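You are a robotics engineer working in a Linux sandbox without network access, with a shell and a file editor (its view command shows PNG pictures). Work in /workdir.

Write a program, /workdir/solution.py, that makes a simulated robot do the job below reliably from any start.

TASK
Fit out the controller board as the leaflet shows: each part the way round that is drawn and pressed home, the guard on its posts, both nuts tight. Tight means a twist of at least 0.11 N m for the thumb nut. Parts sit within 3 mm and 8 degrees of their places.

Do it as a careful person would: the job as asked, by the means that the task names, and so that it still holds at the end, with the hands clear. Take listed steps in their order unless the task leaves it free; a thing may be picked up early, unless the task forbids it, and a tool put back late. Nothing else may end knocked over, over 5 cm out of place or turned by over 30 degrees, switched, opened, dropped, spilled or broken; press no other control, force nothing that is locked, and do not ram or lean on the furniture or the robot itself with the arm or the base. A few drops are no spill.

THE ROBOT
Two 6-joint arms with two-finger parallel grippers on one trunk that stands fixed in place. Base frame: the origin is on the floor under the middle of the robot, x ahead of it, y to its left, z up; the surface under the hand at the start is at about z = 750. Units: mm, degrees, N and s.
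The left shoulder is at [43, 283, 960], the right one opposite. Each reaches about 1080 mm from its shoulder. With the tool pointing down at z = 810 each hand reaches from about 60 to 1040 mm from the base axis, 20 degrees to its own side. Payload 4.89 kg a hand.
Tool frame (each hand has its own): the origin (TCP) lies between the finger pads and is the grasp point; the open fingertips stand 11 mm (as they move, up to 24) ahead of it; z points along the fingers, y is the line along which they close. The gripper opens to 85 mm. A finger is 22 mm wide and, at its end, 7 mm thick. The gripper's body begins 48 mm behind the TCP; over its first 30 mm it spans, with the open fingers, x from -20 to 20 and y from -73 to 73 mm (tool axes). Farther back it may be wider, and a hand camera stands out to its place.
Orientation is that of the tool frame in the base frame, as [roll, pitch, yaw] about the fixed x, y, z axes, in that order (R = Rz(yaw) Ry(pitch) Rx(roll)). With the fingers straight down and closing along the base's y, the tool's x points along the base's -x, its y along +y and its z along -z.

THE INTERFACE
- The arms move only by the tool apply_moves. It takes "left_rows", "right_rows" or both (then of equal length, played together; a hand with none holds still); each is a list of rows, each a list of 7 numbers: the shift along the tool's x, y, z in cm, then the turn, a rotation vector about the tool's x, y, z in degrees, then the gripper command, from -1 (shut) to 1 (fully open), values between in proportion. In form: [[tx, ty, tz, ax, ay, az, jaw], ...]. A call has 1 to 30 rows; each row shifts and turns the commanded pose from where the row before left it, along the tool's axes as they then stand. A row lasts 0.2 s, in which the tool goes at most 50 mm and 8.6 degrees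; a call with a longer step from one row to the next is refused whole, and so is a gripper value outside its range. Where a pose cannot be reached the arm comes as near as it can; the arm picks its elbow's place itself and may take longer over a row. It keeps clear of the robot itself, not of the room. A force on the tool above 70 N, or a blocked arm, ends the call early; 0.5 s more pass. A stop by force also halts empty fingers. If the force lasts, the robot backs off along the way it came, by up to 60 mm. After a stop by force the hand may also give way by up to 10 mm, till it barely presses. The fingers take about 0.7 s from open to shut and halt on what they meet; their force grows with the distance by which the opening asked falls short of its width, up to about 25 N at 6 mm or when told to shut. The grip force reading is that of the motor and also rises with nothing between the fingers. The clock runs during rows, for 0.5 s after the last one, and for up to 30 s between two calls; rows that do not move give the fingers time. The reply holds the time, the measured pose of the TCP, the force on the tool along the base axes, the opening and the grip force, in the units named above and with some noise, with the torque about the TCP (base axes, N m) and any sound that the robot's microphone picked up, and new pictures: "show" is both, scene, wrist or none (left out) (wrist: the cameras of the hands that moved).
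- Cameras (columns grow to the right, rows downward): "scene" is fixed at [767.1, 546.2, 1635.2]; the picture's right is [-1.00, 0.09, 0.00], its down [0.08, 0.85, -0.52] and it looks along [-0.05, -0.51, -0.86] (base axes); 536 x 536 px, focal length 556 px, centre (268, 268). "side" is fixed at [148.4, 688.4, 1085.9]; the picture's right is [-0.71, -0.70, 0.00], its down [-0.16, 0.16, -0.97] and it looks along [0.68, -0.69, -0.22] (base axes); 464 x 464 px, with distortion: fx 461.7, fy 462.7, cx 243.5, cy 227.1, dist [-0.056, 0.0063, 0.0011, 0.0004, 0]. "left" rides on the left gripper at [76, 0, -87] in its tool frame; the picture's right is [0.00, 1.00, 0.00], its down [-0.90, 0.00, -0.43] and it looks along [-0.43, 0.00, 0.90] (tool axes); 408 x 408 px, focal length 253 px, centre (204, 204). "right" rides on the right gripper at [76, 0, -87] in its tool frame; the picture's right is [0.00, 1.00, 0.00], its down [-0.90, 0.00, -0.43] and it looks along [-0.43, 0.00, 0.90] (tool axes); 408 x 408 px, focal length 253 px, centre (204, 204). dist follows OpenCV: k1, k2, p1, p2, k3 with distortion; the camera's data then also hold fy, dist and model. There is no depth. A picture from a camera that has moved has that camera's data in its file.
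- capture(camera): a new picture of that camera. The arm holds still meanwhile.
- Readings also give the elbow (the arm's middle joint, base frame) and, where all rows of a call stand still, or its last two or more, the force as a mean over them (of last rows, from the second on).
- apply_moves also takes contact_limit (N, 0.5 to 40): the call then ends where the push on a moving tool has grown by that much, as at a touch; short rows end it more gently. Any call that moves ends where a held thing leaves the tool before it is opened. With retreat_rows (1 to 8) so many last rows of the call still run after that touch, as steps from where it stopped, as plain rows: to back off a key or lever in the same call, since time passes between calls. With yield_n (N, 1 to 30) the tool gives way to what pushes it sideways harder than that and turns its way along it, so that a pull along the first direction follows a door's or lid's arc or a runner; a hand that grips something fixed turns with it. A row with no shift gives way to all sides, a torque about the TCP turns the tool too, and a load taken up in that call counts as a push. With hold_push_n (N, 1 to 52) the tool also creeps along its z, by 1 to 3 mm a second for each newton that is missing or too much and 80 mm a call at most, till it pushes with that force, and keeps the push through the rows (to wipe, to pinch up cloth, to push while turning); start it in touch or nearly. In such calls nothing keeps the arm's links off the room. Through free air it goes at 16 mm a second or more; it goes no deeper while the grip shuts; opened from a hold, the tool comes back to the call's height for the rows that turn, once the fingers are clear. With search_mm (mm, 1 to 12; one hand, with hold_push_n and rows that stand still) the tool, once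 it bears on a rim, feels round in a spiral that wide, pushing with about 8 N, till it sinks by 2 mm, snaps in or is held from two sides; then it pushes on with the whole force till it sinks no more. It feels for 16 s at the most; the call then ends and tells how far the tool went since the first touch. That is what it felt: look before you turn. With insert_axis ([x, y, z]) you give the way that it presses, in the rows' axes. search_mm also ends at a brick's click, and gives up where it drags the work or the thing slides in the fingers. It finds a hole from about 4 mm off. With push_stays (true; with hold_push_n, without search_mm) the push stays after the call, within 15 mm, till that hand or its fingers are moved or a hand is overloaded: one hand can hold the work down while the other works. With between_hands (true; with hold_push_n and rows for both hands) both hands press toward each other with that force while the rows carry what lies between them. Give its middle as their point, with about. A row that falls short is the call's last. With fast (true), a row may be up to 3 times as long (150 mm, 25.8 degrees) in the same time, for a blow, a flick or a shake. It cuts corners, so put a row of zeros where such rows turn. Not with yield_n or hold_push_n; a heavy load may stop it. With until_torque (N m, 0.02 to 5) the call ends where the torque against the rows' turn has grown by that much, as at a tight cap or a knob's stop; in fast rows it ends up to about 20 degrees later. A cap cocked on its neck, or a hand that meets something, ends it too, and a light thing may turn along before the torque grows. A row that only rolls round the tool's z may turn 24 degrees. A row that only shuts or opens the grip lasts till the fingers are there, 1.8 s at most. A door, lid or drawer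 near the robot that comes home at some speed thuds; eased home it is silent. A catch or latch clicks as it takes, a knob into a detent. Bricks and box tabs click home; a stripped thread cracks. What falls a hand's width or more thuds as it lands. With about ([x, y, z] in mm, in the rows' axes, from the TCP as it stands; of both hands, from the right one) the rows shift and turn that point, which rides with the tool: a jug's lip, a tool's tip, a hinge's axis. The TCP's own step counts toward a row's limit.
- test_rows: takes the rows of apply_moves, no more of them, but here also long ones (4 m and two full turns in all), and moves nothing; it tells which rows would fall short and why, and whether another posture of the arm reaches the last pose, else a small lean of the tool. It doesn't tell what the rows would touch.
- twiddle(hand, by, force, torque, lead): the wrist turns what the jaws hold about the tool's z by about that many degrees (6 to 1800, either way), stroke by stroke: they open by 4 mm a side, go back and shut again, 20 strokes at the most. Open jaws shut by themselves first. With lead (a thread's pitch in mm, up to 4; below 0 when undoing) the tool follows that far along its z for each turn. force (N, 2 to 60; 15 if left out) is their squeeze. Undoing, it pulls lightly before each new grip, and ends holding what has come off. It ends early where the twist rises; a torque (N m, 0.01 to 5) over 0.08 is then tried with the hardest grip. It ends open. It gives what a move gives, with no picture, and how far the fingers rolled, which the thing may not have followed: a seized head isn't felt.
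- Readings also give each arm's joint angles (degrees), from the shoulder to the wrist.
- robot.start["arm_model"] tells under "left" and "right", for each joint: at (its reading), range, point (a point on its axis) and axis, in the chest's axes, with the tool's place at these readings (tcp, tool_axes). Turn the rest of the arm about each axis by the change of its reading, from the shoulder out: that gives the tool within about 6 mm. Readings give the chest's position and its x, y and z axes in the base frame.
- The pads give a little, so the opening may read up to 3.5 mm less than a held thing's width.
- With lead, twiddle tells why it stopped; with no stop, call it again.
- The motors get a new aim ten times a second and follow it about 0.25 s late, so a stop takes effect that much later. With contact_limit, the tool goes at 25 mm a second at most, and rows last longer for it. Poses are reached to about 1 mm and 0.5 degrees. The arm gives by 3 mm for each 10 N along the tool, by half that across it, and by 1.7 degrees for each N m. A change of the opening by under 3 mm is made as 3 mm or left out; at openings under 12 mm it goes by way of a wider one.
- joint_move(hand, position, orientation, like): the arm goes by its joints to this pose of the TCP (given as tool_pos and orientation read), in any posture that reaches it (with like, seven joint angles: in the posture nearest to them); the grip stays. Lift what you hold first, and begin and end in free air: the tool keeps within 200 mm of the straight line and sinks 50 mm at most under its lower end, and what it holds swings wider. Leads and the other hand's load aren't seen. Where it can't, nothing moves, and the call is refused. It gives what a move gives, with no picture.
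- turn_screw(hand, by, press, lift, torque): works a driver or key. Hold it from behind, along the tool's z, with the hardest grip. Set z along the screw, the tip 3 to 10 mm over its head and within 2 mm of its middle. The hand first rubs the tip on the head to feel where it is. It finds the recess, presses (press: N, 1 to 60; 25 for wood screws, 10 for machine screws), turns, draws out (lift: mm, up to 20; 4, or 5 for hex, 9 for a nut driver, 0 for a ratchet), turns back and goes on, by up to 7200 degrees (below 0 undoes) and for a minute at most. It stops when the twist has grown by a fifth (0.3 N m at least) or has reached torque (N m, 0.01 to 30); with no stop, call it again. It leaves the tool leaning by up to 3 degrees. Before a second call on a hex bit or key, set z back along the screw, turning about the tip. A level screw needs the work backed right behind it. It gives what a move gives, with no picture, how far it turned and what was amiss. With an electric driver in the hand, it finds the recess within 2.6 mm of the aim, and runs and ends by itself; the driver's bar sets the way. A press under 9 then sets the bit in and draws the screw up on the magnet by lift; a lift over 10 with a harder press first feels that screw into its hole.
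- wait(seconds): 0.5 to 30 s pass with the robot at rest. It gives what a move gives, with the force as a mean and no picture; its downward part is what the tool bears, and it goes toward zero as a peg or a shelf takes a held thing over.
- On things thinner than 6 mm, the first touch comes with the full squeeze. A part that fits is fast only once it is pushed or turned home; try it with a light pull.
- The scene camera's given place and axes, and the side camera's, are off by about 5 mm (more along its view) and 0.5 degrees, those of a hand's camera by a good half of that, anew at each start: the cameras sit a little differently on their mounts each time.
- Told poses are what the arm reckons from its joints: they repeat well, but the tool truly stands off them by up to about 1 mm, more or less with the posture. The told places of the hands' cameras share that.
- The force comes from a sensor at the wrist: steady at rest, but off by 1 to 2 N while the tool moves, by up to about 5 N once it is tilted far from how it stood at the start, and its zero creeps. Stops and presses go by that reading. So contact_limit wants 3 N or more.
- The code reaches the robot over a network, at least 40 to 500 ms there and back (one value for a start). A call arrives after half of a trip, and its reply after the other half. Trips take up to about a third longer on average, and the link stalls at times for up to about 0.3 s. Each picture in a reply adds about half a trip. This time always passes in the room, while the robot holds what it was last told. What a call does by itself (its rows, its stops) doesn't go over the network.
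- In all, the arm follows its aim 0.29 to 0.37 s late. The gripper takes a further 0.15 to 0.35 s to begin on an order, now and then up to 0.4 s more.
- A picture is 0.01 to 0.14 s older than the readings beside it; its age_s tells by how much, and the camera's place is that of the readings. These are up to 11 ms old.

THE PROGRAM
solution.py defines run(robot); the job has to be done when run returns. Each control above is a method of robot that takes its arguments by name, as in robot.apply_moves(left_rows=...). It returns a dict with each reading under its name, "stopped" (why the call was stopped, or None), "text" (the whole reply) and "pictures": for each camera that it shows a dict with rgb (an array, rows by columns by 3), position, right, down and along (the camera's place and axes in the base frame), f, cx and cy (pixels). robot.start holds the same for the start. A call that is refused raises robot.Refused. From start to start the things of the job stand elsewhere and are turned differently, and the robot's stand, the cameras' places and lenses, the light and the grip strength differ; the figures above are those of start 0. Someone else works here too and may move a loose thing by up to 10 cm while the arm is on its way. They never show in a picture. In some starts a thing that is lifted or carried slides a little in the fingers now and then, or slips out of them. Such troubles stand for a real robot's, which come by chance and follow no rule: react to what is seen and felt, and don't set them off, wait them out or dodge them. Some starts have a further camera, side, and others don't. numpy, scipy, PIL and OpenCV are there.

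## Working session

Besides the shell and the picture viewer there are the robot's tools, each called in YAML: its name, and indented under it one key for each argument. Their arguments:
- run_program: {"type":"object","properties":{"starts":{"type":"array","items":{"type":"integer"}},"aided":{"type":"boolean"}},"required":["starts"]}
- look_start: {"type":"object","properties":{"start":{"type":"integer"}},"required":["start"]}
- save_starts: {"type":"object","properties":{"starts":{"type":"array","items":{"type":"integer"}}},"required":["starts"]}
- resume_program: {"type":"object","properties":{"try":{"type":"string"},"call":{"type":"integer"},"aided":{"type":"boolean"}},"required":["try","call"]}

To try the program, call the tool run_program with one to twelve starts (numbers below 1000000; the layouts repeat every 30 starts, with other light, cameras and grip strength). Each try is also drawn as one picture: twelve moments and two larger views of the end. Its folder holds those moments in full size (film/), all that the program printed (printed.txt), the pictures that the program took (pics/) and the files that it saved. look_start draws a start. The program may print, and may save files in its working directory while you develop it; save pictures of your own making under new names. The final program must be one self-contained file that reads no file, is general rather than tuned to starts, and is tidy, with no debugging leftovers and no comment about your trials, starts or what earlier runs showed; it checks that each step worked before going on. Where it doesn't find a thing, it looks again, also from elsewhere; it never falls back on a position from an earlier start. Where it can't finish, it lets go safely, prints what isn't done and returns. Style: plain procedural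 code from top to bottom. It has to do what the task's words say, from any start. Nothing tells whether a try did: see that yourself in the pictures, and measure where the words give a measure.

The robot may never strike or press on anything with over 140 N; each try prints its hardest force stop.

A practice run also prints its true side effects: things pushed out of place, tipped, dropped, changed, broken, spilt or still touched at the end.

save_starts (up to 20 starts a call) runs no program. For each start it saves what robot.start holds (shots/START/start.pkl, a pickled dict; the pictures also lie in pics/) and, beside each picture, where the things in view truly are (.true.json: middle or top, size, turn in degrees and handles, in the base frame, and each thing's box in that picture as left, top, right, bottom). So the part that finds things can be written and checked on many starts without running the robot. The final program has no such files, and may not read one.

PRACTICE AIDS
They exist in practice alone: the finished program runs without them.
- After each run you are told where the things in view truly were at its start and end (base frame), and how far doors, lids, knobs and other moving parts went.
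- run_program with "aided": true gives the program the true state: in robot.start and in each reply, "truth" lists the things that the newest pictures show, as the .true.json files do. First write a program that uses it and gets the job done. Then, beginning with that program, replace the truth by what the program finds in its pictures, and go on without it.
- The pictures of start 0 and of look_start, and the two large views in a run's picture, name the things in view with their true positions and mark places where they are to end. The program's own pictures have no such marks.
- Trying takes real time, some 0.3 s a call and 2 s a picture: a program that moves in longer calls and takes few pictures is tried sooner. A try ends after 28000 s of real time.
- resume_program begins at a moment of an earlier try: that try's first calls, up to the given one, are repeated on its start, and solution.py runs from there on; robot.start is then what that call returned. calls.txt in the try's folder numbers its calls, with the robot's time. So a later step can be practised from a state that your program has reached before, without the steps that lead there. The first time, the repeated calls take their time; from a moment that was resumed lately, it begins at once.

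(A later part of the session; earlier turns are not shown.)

run_program:
  starts: [47,48,49,50,51,52,53,54,55,56,57,58]
  aided: true

```text
start 47: the program ran to its end; ended at 343 s after 98 calls; force stops 0; side effects: none; picture: runs/014_start47/film.png
truly, at the start (base frame, mm): driver guard middle [815.0, -175.0, 768.0], turned 0.0 degrees; processor module middle [792.0, 241.0, 761.0], turned -176.0 degrees; display module middle [825.0, 427.0, 757.0], turned 14.0 degrees; driver module middle [895.0, 327.0, 761.0], turned -95.0 degrees; driver module middle [683.0, 413.0, 757.0], turned -151.0 degrees; driver module middle [779.0, 350.0, 761.0], turned 41.0 degrees; terminal plug middle [761.0, 427.0, 759.0], turned -158.0 degrees; terminal plug middle [840.0, 268.0, 760.0], turned 27.0 degrees; terminal plug middle [789.0, 298.0, 760.0], turned -116.0 degrees; red fuse middle [860.0, -101.0, 757.0], turned 40.0 degrees; blue fuse middle [821.0, -217.0, 757.0], turned -60.0 degrees; relay middle [696.0, -4.0, 761.0], turned 168.0 degrees; relay middle [703.0, 38.0, 762.0], turned 42.0 degrees; speed knob middle [717.0, 250.0, 762.0], turned -10.0 degrees; thumb nut middle [709.0, 342.0, 760.0], turned -28.0 degrees; thumb nut middle [722.0, 100.0, 760.0], turned -90.0 degrees
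truly, at the end (base frame, mm): driver guard middle [815.0, -175.0, 768.0], turned 0.0 degrees; processor module middle [792.0, 241.0, 761.0], turned -176.0 degrees; display module middle [825.0, 427.0, 757.0], turned 14.0 degrees; driver module middle [895.0, 327.0, 761.0], turned -95.0 degrees; driver module middle [683.0, 413.0, 757.0], turned -151.0 degrees; driver module middle [779.0, 350.0, 761.0], turned 41.0 degrees; terminal plug middle [761.0, 427.0, 759.0], turned -158.0 degrees; terminal plug middle [840.0, 268.0, 760.0], turned 27.0 degrees; terminal plug middle [789.0, 298.0, 760.0], turned -116.0 degrees; red fuse middle [860.0, -101.0, 757.0], turned 40.0 degrees; blue fuse middle [821.0, -217.0, 757.0], turned -60.0 degrees; relay middle [696.0, -4.0, 761.0], turned 168.0 degrees; relay middle [703.0, 38.0, 762.0], turned 42.0 degrees; speed knob middle [717.0, 250.0, 762.0], turned -10.0 degrees; thumb nut middle [709.0, 342.0, 760.0], turned -28.0 degrees; thumb nut middle [722.0, 100.0, 760.0], turned -90.0 degrees
15

start 48: the program ran to its end; ended at 267 s after 77 calls; force stops 0; side effects: none; picture: runs/014_start48/film.png
truly, at the start (base frame, mm): driver guard middle [815.0, -225.0, 768.0], turned 0.0 degrees; processor module middle [783.0, 285.0, 761.0], turned 90.0 degrees; display module middle [882.0, 226.0, 762.0], turned -88.0 degrees; driver module middle [693.0, 179.0, 760.0], turned -167.0 degrees; driver module middle [832.0, 220.0, 761.0], turned -77.0 degrees; driver module middle [708.0, 119.0, 761.0], turned -119.0 degrees; terminal plug middle [698.0, 356.0, 760.0], turned -51.0 degrees; terminal plug middle [785.0, 360.0, 760.0], turned -96.0 degrees; terminal plug middle [890.0, 368.0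, 760.0], turned 39.0 degrees; red fuse middle [709.0, 88.0, 757.0], turned -21.0 degrees; blue fuse middle [702.0, -111.0, 757.0], turned 108.0 degrees; relay middle [824.0, -92.0, 762.0], turned 2.0 degrees; relay middle [702.0, -158.0, 762.0], turned 131.0 degrees; speed knob middle [746.0, -148.0, 762.0], turned 84.0 degrees; thumb nut middle [745.0, -97.0, 760.0], turned -141.0 degrees; thumb nut middle [690.0, 54.0, 756.0], turned 3.0 degrees
truly, at the end (base frame, mm): driver guard middle [815.0, -225.0, 768.0], turned 0.0 degrees; processor module middle [783.0, 285.0, 761.0], turned 90.0 degrees; display module middle [882.0, 226.0, 762.0], turned -88.0 degrees; driver module middle [693.0, 179.0, 760.0], turned -167.0 degrees; driver module middle [832.0, 220.0, 761.0], turned -77.0 degrees; driver module middle [708.0, 119.0, 761.0], turned -119.0 degrees; terminal plug middle [698.0, 356.0, 760.0], turned -51.0 degrees; terminal plug middle [785.0, 360.0, 760.0], turned -96.0 degrees; terminal plug middle [890.0, 368.0, 760.0], turned 39.0 degrees; red fuse middle [709.0, 88.0, 757.0], turned -21.0 degrees; blue fuse middle [702.0, -111.0, 757.0], turned 108.0 degrees; relay middle [824.0, -92.0, 762.0], turned 2.0 degrees; relay middle [702.0, -158.0, 762.0], turned 131.0 degrees; speed knob middle [746.0, -148.0, 762.0], turned 84.0 degrees; thumb nut middle [745.0, -97.0, 760.0], turned -141.0 degrees; thumb nut middle [690.0, 54.0, 756.0], turned 3.0 degrees
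16

start 49: the program ran to its end; ended at 318 s after 99 calls; force stops 0; side effects: none; picture: runs/014_start49/film.png
truly, at the start (base frame, mm): driver guard middle [715.0, -175.0, 768.0], turned 0.0 degrees; processor module middle [559.0, 257.0, 757.0], turned 88.0 degrees; display module middle [645.0, 329.0, 761.0], turned 31.0 degrees; driver module middle [806.0, 303.0, 760.0], turned -30.0 degrees; driver module middle [674.0, 380.0, 761.0], turned 166.0 degrees; driver module middle [725.0, 428.0, 759.0], turned 90.0 degrees; terminal plug middle [782.0, 407.0, 760.0], turned 35.0 degrees; terminal plug middle [605.0, 47.0, 760.0], turned -161.0 degrees; terminal plug middle [592.0, 389.0, 758.0], turned -56.0 degrees; red fuse middle [706.0, -49.0, 757.0], turned -10.0 degrees; blue fuse middle [744.0, -112.0, 757.0], turned 30.0 degrees; relay middle [689.0, 245.0, 762.0], turned 21.0 degrees; relay middle [601.0, -81.0, 762.0], turned 165.0 degrees; speed knob middle [595.0, 308.0, 761.0], turned 62.0 degrees; thumb nut middle [614.0, 183.0, 760.0], turned -144.0 degrees; thumb nut middle [662.0, -50.0, 760.0], turned -16.0 degrees
truly, at the end (base frame, mm): driver guard middle [715.0, -175.0, 768.0], turned 0.0 degrees; processor module middle [559.0, 257.0, 757.0], turned 88.0 degrees; display module middle [645.0, 329.0, 761.0], turned 31.0 degrees; driver module middle [806.0, 303.0, 760.0], turned -30.0 degrees; driver module middle [674.0, 380.0, 761.0], turned 166.0 degrees; driver module middle [725.0, 428.0, 759.0], turned 90.0 degrees; terminal plug middle [782.0, 407.0, 760.0], turned 35.0 degrees; terminal plug middle [605.0, 47.0, 760.0], turned -161.0 degrees; terminal plug middle [592.0, 389.0, 758.0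], turned -56.0 degrees; red fuse middle [706.0, -49.0, 757.0], turned -21.0 degrees; blue fuse middle [695.0, -130.0, 757.0], turned 36.0 degrees; relay middle [689.0, 245.0, 762.0], turned 21.0 degrees; relay middle [601.0, -81.0, 762.0], turned 165.0 degrees; speed knob middle [595.0, 308.0, 761.0], turned 62.0 degrees; thumb nut middle [614.0, 183.0, 760.0], turned -144.0 degrees; thumb nut middle [662.0, -50.0, 760.0], turned -16.0 degrees
15

start 50: the program ran to its end; ended at 258 s after 80 calls; force stops 0; side effects: none; picture: runs/014_start50/film.png
truly, at the start (base frame, mm): driver guard middle [715.0, -275.0, 768.0], turned 0.0 degrees; processor module middle [777.0, 252.0, 762.0], turned 178.0 degrees; display module middle [605.0, 322.0, 757.0], turned 43.0 degrees; driver module middle [714.0, -147.0, 761.0], turned 141.0 degrees; driver module middle [590.0, 101.0, 760.0], turned -160.0 degrees; driver module middle [677.0, 215.0, 761.0], turned -8.0 degrees; terminal plug middle [773.0, 145.0, 760.0], turned 12.0 degrees; terminal plug middle [767.0, 330.0, 758.0], turned -116.0 degrees; terminal plug middle [591.0, 163.0, 757.0], turned -70.0 degrees; red fuse middle [719.0, -198.0, 757.0], turned -2.0 degrees; blue fuse middle [606.0, -154.0, 757.0], turned -176.0 degrees; relay middle [607.0, -246.0, 762.0], turned -44.0 degrees; relay middle [684.0, -319.0, 762.0], turned -89.0 degrees; speed knob middle [658.0, -152.0, 762.0], turned 154.0 degrees; thumb nut middle [783.0, -168.0, 760.0], turned -73.0 degrees; thumb nut middle [622.0, -50.0, 760.0], turned 176.0 degrees
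truly, at the end (base frame, mm): driver guard middle [715.0, -275.0, 768.0], turned 0.0 degrees; processor module middle [777.0, 252.0, 762.0], turned 178.0 degrees; display module middle [605.0, 322.0, 757.0], turned 43.0 degrees; driver module middle [714.0, -147.0, 761.0], turned 141.0 degrees; driver module middle [590.0, 101.0, 760.0], turned -160.0 degrees; driver module middle [677.0, 215.0, 761.0], turned -8.0 degrees; terminal plug middle [773.0, 145.0, 760.0], turned 12.0 degrees; terminal plug middle [767.0, 330.0, 758.0], turned -116.0 degrees; terminal plug middle [591.0, 163.0, 757.0], turned -70.0 degrees; red fuse middle [719.0, -198.0, 757.0], turned -2.0 degrees; blue fuse middle [606.0, -154.0, 757.0], turned -176.0 degrees; relay middle [607.0, -246.0, 762.0], turned -44.0 degrees; relay middle [684.0, -319.0, 762.0], turned -89.0 degrees; speed knob middle [658.0, -152.0, 762.0], turned 154.0 degrees; thumb nut middle [783.0, -168.0, 760.0], turned -73.0 degrees; thumb nut middle [622.0, -50.0, 760.0], turned 176.0 degrees
16

start 51: the program ran to its end; ended at 275 s after 78 calls; force stops 0; side effects: none; picture: runs/014_start51/film.png
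truly, at the start (base frame, mm): driver guard middle [765.0, -325.0, 768.0], turned 0.0 degrees; processor module middle [655.0, 23.0, 761.0], turned 49.0 degrees; display module middle [637.0, 188.0, 759.0], turned -165.0 degrees; driver module middle [639.0, 237.0, 759.0], turned -153.0 degrees; driver module middle [723.0, 115.0, 762.0], turned 154.0 degrees; driver module middle [692.0, 103.0, 761.0], turned -4.0 degrees; terminal plug middle [794.0, 91.0, 760.0], turned 100.0 degrees; terminal plug middle [647.0, 137.0, 759.0], turned -133.0 degrees; terminal plug middle [713.0, 250.0, 760.0], turned 28.0 degrees; red fuse middle [724.0, -222.0, 757.0], turned 20.0 degrees; blue fuse middle [663.0, -171.0, 757.0], turned 9.0 degrees; relay middle [767.0, -270.0, 762.0], turned 25.0 degrees; relay middle [669.0, -203.0, 762.0], turned 28.0 degrees; speed knob middle [715.0, 191.0, 762.0], turned -133.0 degrees; thumb nut middle [858.0, 151.0, 756.0], turned -45.0 degrees; thumb nut middle [645.0, -286.0, 758.0], turned 167.0 degrees
truly, at the end (base frame, mm): driver guard middle [765.0, -325.0, 768.0], turned 0.0 degrees; processor module middle [655.0, 23.0, 761.0], turned 49.0 degrees; display module middle [637.0, 188.0, 759.0], turned -165.0 degrees; driver module middle [639.0, 237.0, 759.0], turned -153.0 degrees; driver module middle [723.0, 115.0, 762.0], turned 154.0 degrees; driver module middle [692.0, 103.0, 761.0], turned -4.0 degrees; terminal plug middle [794.0, 91.0, 760.0], turned 100.0 degrees; terminal plug middle [647.0, 137.0, 759.0], turned -133.0 degrees; terminal plug middle [713.0, 250.0, 760.0], turned 28.0 degrees; red fuse middle [724.0, -222.0, 757.0], turned 22.0 degrees; blue fuse middle [663.0, -171.0, 757.0], turned 11.0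 degrees; relay middle [737.0, -267.0, 762.0], turned 24.0 degrees; relay middle [669.0, -203.0, 762.0], turned 28.0 degrees; speed knob middle [715.0, 191.0, 762.0], turned -133.0 degrees; thumb nut middle [858.0, 151.0, 756.0], turned -45.0 degrees; thumb nut middle [645.0, -286.0, 758.0], turned 167.0 degrees
15

start 52: the program ran to its end; ended at 249 s after 77 calls; force stops 0; side effects: none; picture: runs/014_start52/film.png
truly, at the start (base frame, mm): driver guard middle [765.0, -125.0, 768.0], turned 0.0 degrees; processor module middle [729.0, 508.0, 757.0], turned 176.0 degrees; display module middle [830.0, 453.0, 762.0], turned 91.0 degrees; driver module middle [852.0, 412.0, 759.0], turned 0.0 degrees; driver module middle [642.0, 477.0, 757.0], turned 158.0 degrees; driver module middle [728.0, 424.0, 761.0], turned 111.0 degrees; terminal plug middle [718.0, 368.0, 760.0], turned -1.0 degrees; terminal plug middle [785.0, 402.0, 760.0], turned 104.0 degrees; terminal plug middle [637.0, 363.0, 757.0], turned 163.0 degrees; red fuse middle [681.0, 16.0, 757.0], turned -10.0 degrees; blue fuse middle [706.0, -174.0, 756.0], turned -90.0 degrees; relay middle [773.0, -69.0, 762.0], turned 147.0 degrees; relay middle [666.0, 289.0, 762.0], turned -91.0 degrees; speed knob middle [645.0, 91.0, 761.0], turned -117.0 degrees; thumb nut middle [668.0, 237.0, 760.0], turned 56.0 degrees; thumb nut middle [643.0, -47.0, 756.0], turned -99.0 degrees
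truly, at the end (base frame, mm): driver guard middle [765.0, -125.0, 768.0], turned 0.0 degrees; processor module middle [729.0, 508.0, 757.0], turned 176.0 degrees; display module middle [830.0, 453.0, 762.0], turned 91.0 degrees; driver module middle [852.0, 412.0, 759.0], turned 0.0 degrees; driver module middle [642.0, 477.0, 757.0], turned 158.0 degrees; driver module middle [728.0, 424.0, 761.0], turned 111.0 degrees; terminal plug middle [718.0, 368.0, 760.0], turned -1.0 degrees; terminal plug middle [785.0, 402.0, 760.0], turned 104.0 degrees; terminal plug middle [637.0, 363.0, 757.0], turned 163.0 degrees; red fuse middle [681.0, 16.0, 757.0], turned -10.0 degrees; blue fuse middle [706.0, -174.0, 756.0], turned -90.0 degrees; relay middle [773.0, -69.0, 762.0], turned 147.0 degrees; relay middle [666.0, 289.0, 762.0], turned -91.0 degrees; speed knob middle [645.0, 91.0, 761.0], turned -117.0 degrees; thumb nut middle [668.0, 237.0, 760.0], turned 56.0 degrees; thumb nut middle [643.0, -47.0, 756.0], turned -99.0 degrees
16

start 53: the program ran to its end; ended at 255 s after 76 calls; force stops 0; side effects: none; picture: runs/014_start53/film.png
truly, at the start (base frame, mm): driver guard middle [765.0, -275.0, 768.0], turned 0.0 degrees; processor module middle [637.0, 155.0, 760.0], turned -158.0 degrees; display module middle [671.0, 219.0, 762.0], turned -157.0 degrees; driver module middle [848.0, 280.0, 761.0], turned 1.0 degrees; driver module middle [641.0, 109.0, 758.0], turned 180.0 degrees; driver module middle [778.0, 160.0, 764.0], turned 11.0 degrees; terminal plug middle [705.0, 332.0, 758.0], turned 73.0 degrees; terminal plug middle [728.0, 234.0, 760.0], turned -149.0 degrees; terminal plug middle [774.0, 317.0, 760.0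], turned -9.0 degrees; red fuse middle [644.0, -185.0, 755.0], turned -180.0 degrees; blue fuse middle [779.0, -214.0, 757.0], turned -11.0 degrees; relay middle [744.0, -223.0, 762.0], turned -132.0 degrees; relay middle [766.0, -319.0, 762.0], turned 84.0 degrees; speed knob middle [665.0, -135.0, 762.0], turned 64.0 degrees; thumb nut middle [669.0, 293.0, 760.0], turned -100.0 degrees; thumb nut middle [711.0, 160.0, 760.0], turned 135.0 degrees
truly, at the end (base frame, mm): driver guard middle [765.0, -275.0, 768.0], turned 0.0 degrees; processor module middle [637.0, 155.0, 760.0], turned -158.0 degrees; display module middle [671.0, 219.0, 762.0], turned -157.0 degrees; driver module middle [848.0, 280.0, 761.0], turned 1.0 degrees; driver module middle [641.0, 109.0, 758.0], turned 180.0 degrees; driver module middle [778.0, 160.0, 764.0], turned 11.0 degrees; terminal plug middle [705.0, 332.0, 758.0], turned 73.0 degrees; terminal plug middle [728.0, 234.0, 760.0], turned -149.0 degrees; terminal plug middle [774.0, 317.0, 760.0], turned -9.0 degrees; red fuse middle [644.0, -185.0, 755.0], turned -180.0 degrees; blue fuse middle [779.0, -214.0, 757.0], turned -11.0 degrees; relay middle [744.0, -223.0, 762.0], turned -132.0 degrees; relay middle [766.0, -319.0, 762.0], turned 84.0 degrees; speed knob middle [665.0, -135.0, 762.0], turned 64.0 degrees; thumb nut middle [669.0, 293.0, 760.0], turned -100.0 degrees; thumb nut middle [711.0, 160.0, 760.0], turned 135.0 degrees
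16

start 54: the program ran to its end; ended at 318 s after 92 calls; force stops 0; side effects: none; picture: runs/014_start54/film.png
truly, at the start (base frame, mm): driver guard middle [715.0, -175.0, 768.0], turned 0.0 degrees; processor module middle [642.0, 290.0, 766.0], turned 0.0 degrees; display module middle [625.0, 334.0, 761.0], turned 93.0 degrees; driver module middle [736.0, 277.0, 761.0], turned 60.0 degrees; driver module middle [732.0, 313.0, 761.0], turned 11.0 degrees; driver module middle [596.0, 385.0, 761.0], turned -140.0 degrees; terminal plug middle [646.0, 244.0, 760.0], turned 74.0 degrees; terminal plug middle [606.0, 223.0, 760.0], turned -137.0 degrees; terminal plug middle [793.0, 411.0, 760.0], turned 19.0 degrees; red fuse middle [628.0, -9.0, 757.0], turned 8.0 degrees; blue fuse middle [622.0, 80.0, 757.0], turned 17.0 degrees; relay middle [666.0, -231.0, 760.0], turned -138.0 degrees; relay middle [606.0, -72.0, 762.0], turned -89.0 degrees; speed knob middle [740.0, -111.0, 762.0], turned -170.0 degrees; thumb nut middle [771.0, 360.0, 760.0], turned -119.0 degrees; thumb nut middle [754.0, -48.0, 760.0], turned 165.0 degrees
truly, at the end (base frame, mm): driver guard middle [715.0, -175.0, 768.0], turned 0.0 degrees; processor module middle [642.0, 290.0, 766.0], turned 0.0 degrees; display module middle [625.0, 334.0, 761.0], turned 93.0 degrees; driver module middle [736.0, 277.0, 761.0], turned 60.0 degrees; driver module middle [732.0, 313.0, 761.0], turned 11.0 degrees; driver module middle [596.0, 385.0, 761.0], turned -140.0 degrees; terminal plug middle [646.0, 244.0, 760.0], turned 74.0 degrees; terminal plug middle [606.0, 223.0, 760.0], turned -137.0 degrees; terminal plug middle [793.0, 411.0, 760.0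], turned 19.0 degrees; red fuse middle [628.0, -9.0, 757.0], turned 8.0 degrees; blue fuse middle [622.0, 80.0, 757.0], turned 17.0 degrees; relay middle [666.0, -231.0, 760.0], turned -138.0 degrees; relay middle [606.0, -72.0, 762.0], turned -89.0 degrees; speed knob middle [740.0, -111.0, 762.0], turned -170.0 degrees; thumb nut middle [771.0, 360.0, 760.0], turned -119.0 degrees; thumb nut middle [754.0, -48.0, 760.0], turned 165.0 degrees
14

start 55: the program ran to its end; ended at 347 s after 98 calls; force stops 0; side effects: none; picture: runs/014_start55/film.png
truly, at the start (base frame, mm): driver guard middle [865.0, -125.0, 768.0], turned 0.0 degrees; processor module middle [912.0, 481.0, 759.0], turned -37.0 degrees; display module middle [779.0, 381.0, 761.0], turned 13.0 degrees; driver module middle [788.0, 476.0, 760.0], turned 102.0 degrees; driver module middle [759.0, 302.0, 761.0], turned 56.0 degrees; driver module middle [965.0, 357.0, 757.0], turned -55.0 degrees; terminal plug middle [876.0, 396.0, 760.0], turned 107.0 degrees; terminal plug middle [926.0, 408.0, 760.0], turned -160.0 degrees; terminal plug middle [749.0, 478.0, 757.0], turned 15.0 degrees; red fuse middle [766.0, -23.0, 757.0], turned 7.0 degrees; blue fuse middle [843.0, -165.0, 757.0], turned -42.0 degrees; relay middle [912.0, -25.0, 774.0], turned -90.0 degrees; relay middle [741.0, 25.0, 760.0], turned -26.0 degrees; speed knob middle [877.0, -61.0, 762.0], turned -169.0 degrees; thumb nut middle [854.0, 299.0, 760.0], turned -132.0 degrees; thumb nut middle [745.0, 119.0, 758.0], turned 143.0 degrees
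truly, at the end (base frame, mm): driver guard middle [865.0, -125.0, 768.0], turned 0.0 degrees; processor module middle [912.0, 481.0, 759.0], turned -37.0 degrees; display module middle [779.0, 381.0, 761.0], turned 13.0 degrees; driver module middle [788.0, 476.0, 760.0], turned 102.0 degrees; driver module middle [759.0, 302.0, 761.0], turned 56.0 degrees; driver module middle [965.0, 357.0, 757.0], turned -55.0 degrees; terminal plug middle [876.0, 396.0, 760.0], turned 107.0 degrees; terminal plug middle [926.0, 408.0, 760.0], turned -160.0 degrees; terminal plug middle [749.0, 478.0, 757.0], turned 15.0 degrees; red fuse middle [766.0, -23.0, 757.0], turned 9.0 degrees; blue fuse middle [843.0, -165.0, 757.0], turned -37.0 degrees; relay middle [912.0, -25.0, 774.0], turned -90.0 degrees; relay middle [741.0, 25.0, 760.0], turned -26.0 degrees; speed knob middle [823.0, -76.0, 762.0], turned -169.0 degrees; thumb nut middle [854.0, 299.0, 760.0], turned -132.0 degrees; thumb nut middle [745.0, 119.0, 758.0], turned 143.0 degrees
14

start 56: the program ran to its end; ended at 295 s after 79 calls; force stops 0; side effects: none; picture: runs/014_start56/film.png
truly, at the start (base frame, mm): driver guard middle [865.0, -225.0, 768.0], turned 0.0 degrees; processor module middle [784.0, 372.0, 761.0], turned -42.0 degrees; display module middle [811.0, 249.0, 766.0], turned -45.0 degrees; driver module middle [940.0, 312.0, 761.0], turned -36.0 degrees; driver module middle [756.0, 247.0, 761.0], turned 78.0 degrees; driver module middle [764.0, 202.0, 761.0], turned -129.0 degrees; terminal plug middle [881.0, 292.0, 760.0], turned -171.0 degrees; terminal plug middle [744.0, 153.0, 759.0], turned 42.0 degrees; terminal plug middle [843.0, 362.0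, 760.0], turned -19.0 degrees; red fuse middle [881.0, -174.0, 757.0], turned 21.0 degrees; blue fuse middle [761.0, -179.0, 757.0], turned 7.0 degrees; relay middle [828.0, -144.0, 762.0], turned 20.0 degrees; relay middle [753.0, -68.0, 762.0], turned -135.0 degrees; speed knob middle [923.0, -167.0, 762.0], turned 112.0 degrees; thumb nut middle [763.0, -10.0, 760.0], turned -83.0 degrees; thumb nut middle [814.0, 304.0, 760.0], turned -98.0 degrees
truly, at the end (base frame, mm): driver guard middle [865.0, -225.0, 768.0], turned 0.0 degrees; processor module middle [784.0, 372.0, 761.0], turned -42.0 degrees; display module middle [811.0, 249.0, 766.0], turned -45.0 degrees; driver module middle [940.0, 312.0, 761.0], turned -36.0 degrees; driver module middle [756.0, 247.0, 761.0], turned 78.0 degrees; driver module middle [764.0, 202.0, 761.0], turned -129.0 degrees; terminal plug middle [881.0, 292.0, 760.0], turned -171.0 degrees; terminal plug middle [744.0, 153.0, 759.0], turned 42.0 degrees; terminal plug middle [843.0, 362.0, 760.0], turned -19.0 degrees; red fuse middle [881.0, -174.0, 757.0], turned 21.0 degrees; blue fuse middle [761.0, -179.0, 757.0], turned 7.0 degrees; relay middle [828.0, -144.0, 762.0], turned 20.0 degrees; relay middle [753.0, -68.0, 762.0], turned -135.0 degrees; speed knob middle [923.0, -167.0, 762.0], turned 112.0 degrees; thumb nut middle [763.0, -10.0, 760.0], turned -83.0 degrees; thumb nut middle [814.0, 304.0, 760.0], turned -98.0 degrees
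16

start 57: the program ran to its end; ended at 334 s after 91 calls; force stops 0; side effects: none; picture: runs/014_start57/film.png
truly, at the start (base frame, mm): driver guard middle [765.0, -225.0, 768.0], turned 0.0 degrees; processor module middle [699.0, 360.0, 763.0], turned -107.0 degrees; display module middle [689.0, 300.0, 765.0], turned -22.0 degrees; driver module middle [635.0, 4.0, 757.0], turned -59.0 degrees; driver module middle [775.0, 354.0, 761.0], turned -175.0 degrees; driver module middle [807.0, 191.0, 761.0], turned -57.0 degrees; terminal plug middle [656.0, 175.0, 760.0], turned -24.0 degrees; terminal plug middle [843.0, 336.0, 760.0], turned 30.0 degrees; terminal plug middle [637.0, 309.0, 756.0], turned -160.0 degrees; red fuse middle [819.0, -266.0, 757.0], turned -83.0 degrees; blue fuse middle [733.0, 203.0, 757.0], turned 6.0 degrees; relay middle [655.0, -119.0, 762.0], turned 125.0 degrees; relay middle [659.0, -179.0, 762.0], turned -121.0 degrees; speed knob middle [644.0, -224.0, 761.0], turned 140.0 degrees; thumb nut middle [659.0, 89.0, 760.0], turned -81.0 degrees; thumb nut middle [671.0, -64.0, 760.0], turned -70.0 degrees
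truly, at the end (base frame, mm): driver guard middle [765.0, -225.0, 768.0], turned 0.0 degrees; processor module middle [699.0, 360.0, 763.0], turned -107.0 degrees; display module middle [689.0, 300.0, 765.0], turned -22.0 degrees; driver module middle [635.0, 4.0, 757.0], turned -59.0 degrees; driver module middle [775.0, 354.0, 761.0], turned -175.0 degrees; driver module middle [807.0, 191.0, 761.0], turned -57.0 degrees; terminal plug middle [656.0, 175.0, 760.0], turned -24.0 degrees; terminal plug middle [843.0, 336.0, 760.0], turned 30.0 degrees; terminal plug middle [637.0, 309.0, 756.0], turned -160.0 degrees; red fuse middle [819.0, -266.0, 757.0], turned -83.0 degrees; blue fuse middle [733.0, 203.0, 757.0], turned 6.0 degrees; relay middle [655.0, -119.0, 762.0], turned 125.0 degrees; relay middle [659.0, -179.0, 762.0], turned -121.0 degrees; speed knob middle [644.0, -224.0, 761.0], turned 140.0 degrees; thumb nut middle [659.0, 89.0, 760.0], turned -81.0 degrees; thumb nut middle [683.0, -92.0, 760.0], turned -75.0 degrees
13

start 58: the program ran to its end; ended at 356 s after 100 calls; force stops 0; side effects: none; picture: runs/014_start58/film.png
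truly, at the start (base frame, mm): driver guard middle [715.0, -225.0, 768.0], turned 0.0 degrees; processor module middle [623.0, 195.0, 761.0], turned -84.0 degrees; display module middle [666.0, 330.0, 761.0], turned -180.0 degrees; driver module middle [795.0, 258.0, 761.0], turned -144.0 degrees; driver module middle [771.0, 195.0, 761.0], turned -110.0 degrees; driver module middle [628.0, 275.0, 761.0], turned -113.0 degrees; terminal plug middle [747.0, 256.0, 760.0], turned 119.0 degrees; terminal plug middle [743.0, 303.0, 760.0], turned 26.0 degrees; terminal plug middle [788.0, 370.0, 760.0], turned -64.0 degrees; red fuse middle [605.0, -234.0, 757.0], turned 135.0 degrees; blue fuse middle [726.0, -91.0, 757.0], turned 8.0 degrees; relay middle [604.0, -279.0, 760.0], turned -117.0 degrees; relay middle [590.0, 9.0, 760.0], turned -93.0 degrees; speed knob middle [671.0, -102.0, 762.0], turned 18.0 degrees; thumb nut middle [608.0, 92.0, 760.0], turned 83.0 degrees; thumb nut middle [682.0, 267.0, 760.0], turned 12.0 degrees
truly, at the end (base frame, mm): driver guard middle [715.0, -225.0, 768.0], turned 0.0 degrees; processor module middle [623.0, 195.0, 761.0], turned -84.0 degrees; display module middle [666.0, 330.0, 761.0], turned -180.0 degrees; driver module middle [795.0, 258.0, 761.0], turned -144.0 degrees; driver module middle [771.0, 195.0, 761.0], turned -110.0 degrees; driver module middle [628.0, 275.0, 761.0], turned -113.0 degrees; terminal plug middle [747.0, 256.0, 760.0], turned 119.0 degrees; terminal plug middle [743.0, 303.0, 760.0], turned 26.0 degrees; terminal plug middle [788.0, 370.0, 760.0], turned -64.0 degrees; red fuse middle [605.0, -234.0, 757.0], turned 135.0 degrees; blue fuse middle [726.0, -91.0, 757.0], turned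 8.0 degrees; relay middle [604.0, -279.0, 760.0], turned -117.0 degrees; relay middle [590.0, 9.0, 760.0], turned -93.0 degrees; speed knob middle [671.0, -102.0, 762.0], turned 18.0 degrees; thumb nut middle [608.0, 92.0, 760.0], turned 83.0 degrees; thumb nut middle [682.0, 267.0, 760.0], turned 12.0 degrees
16
```

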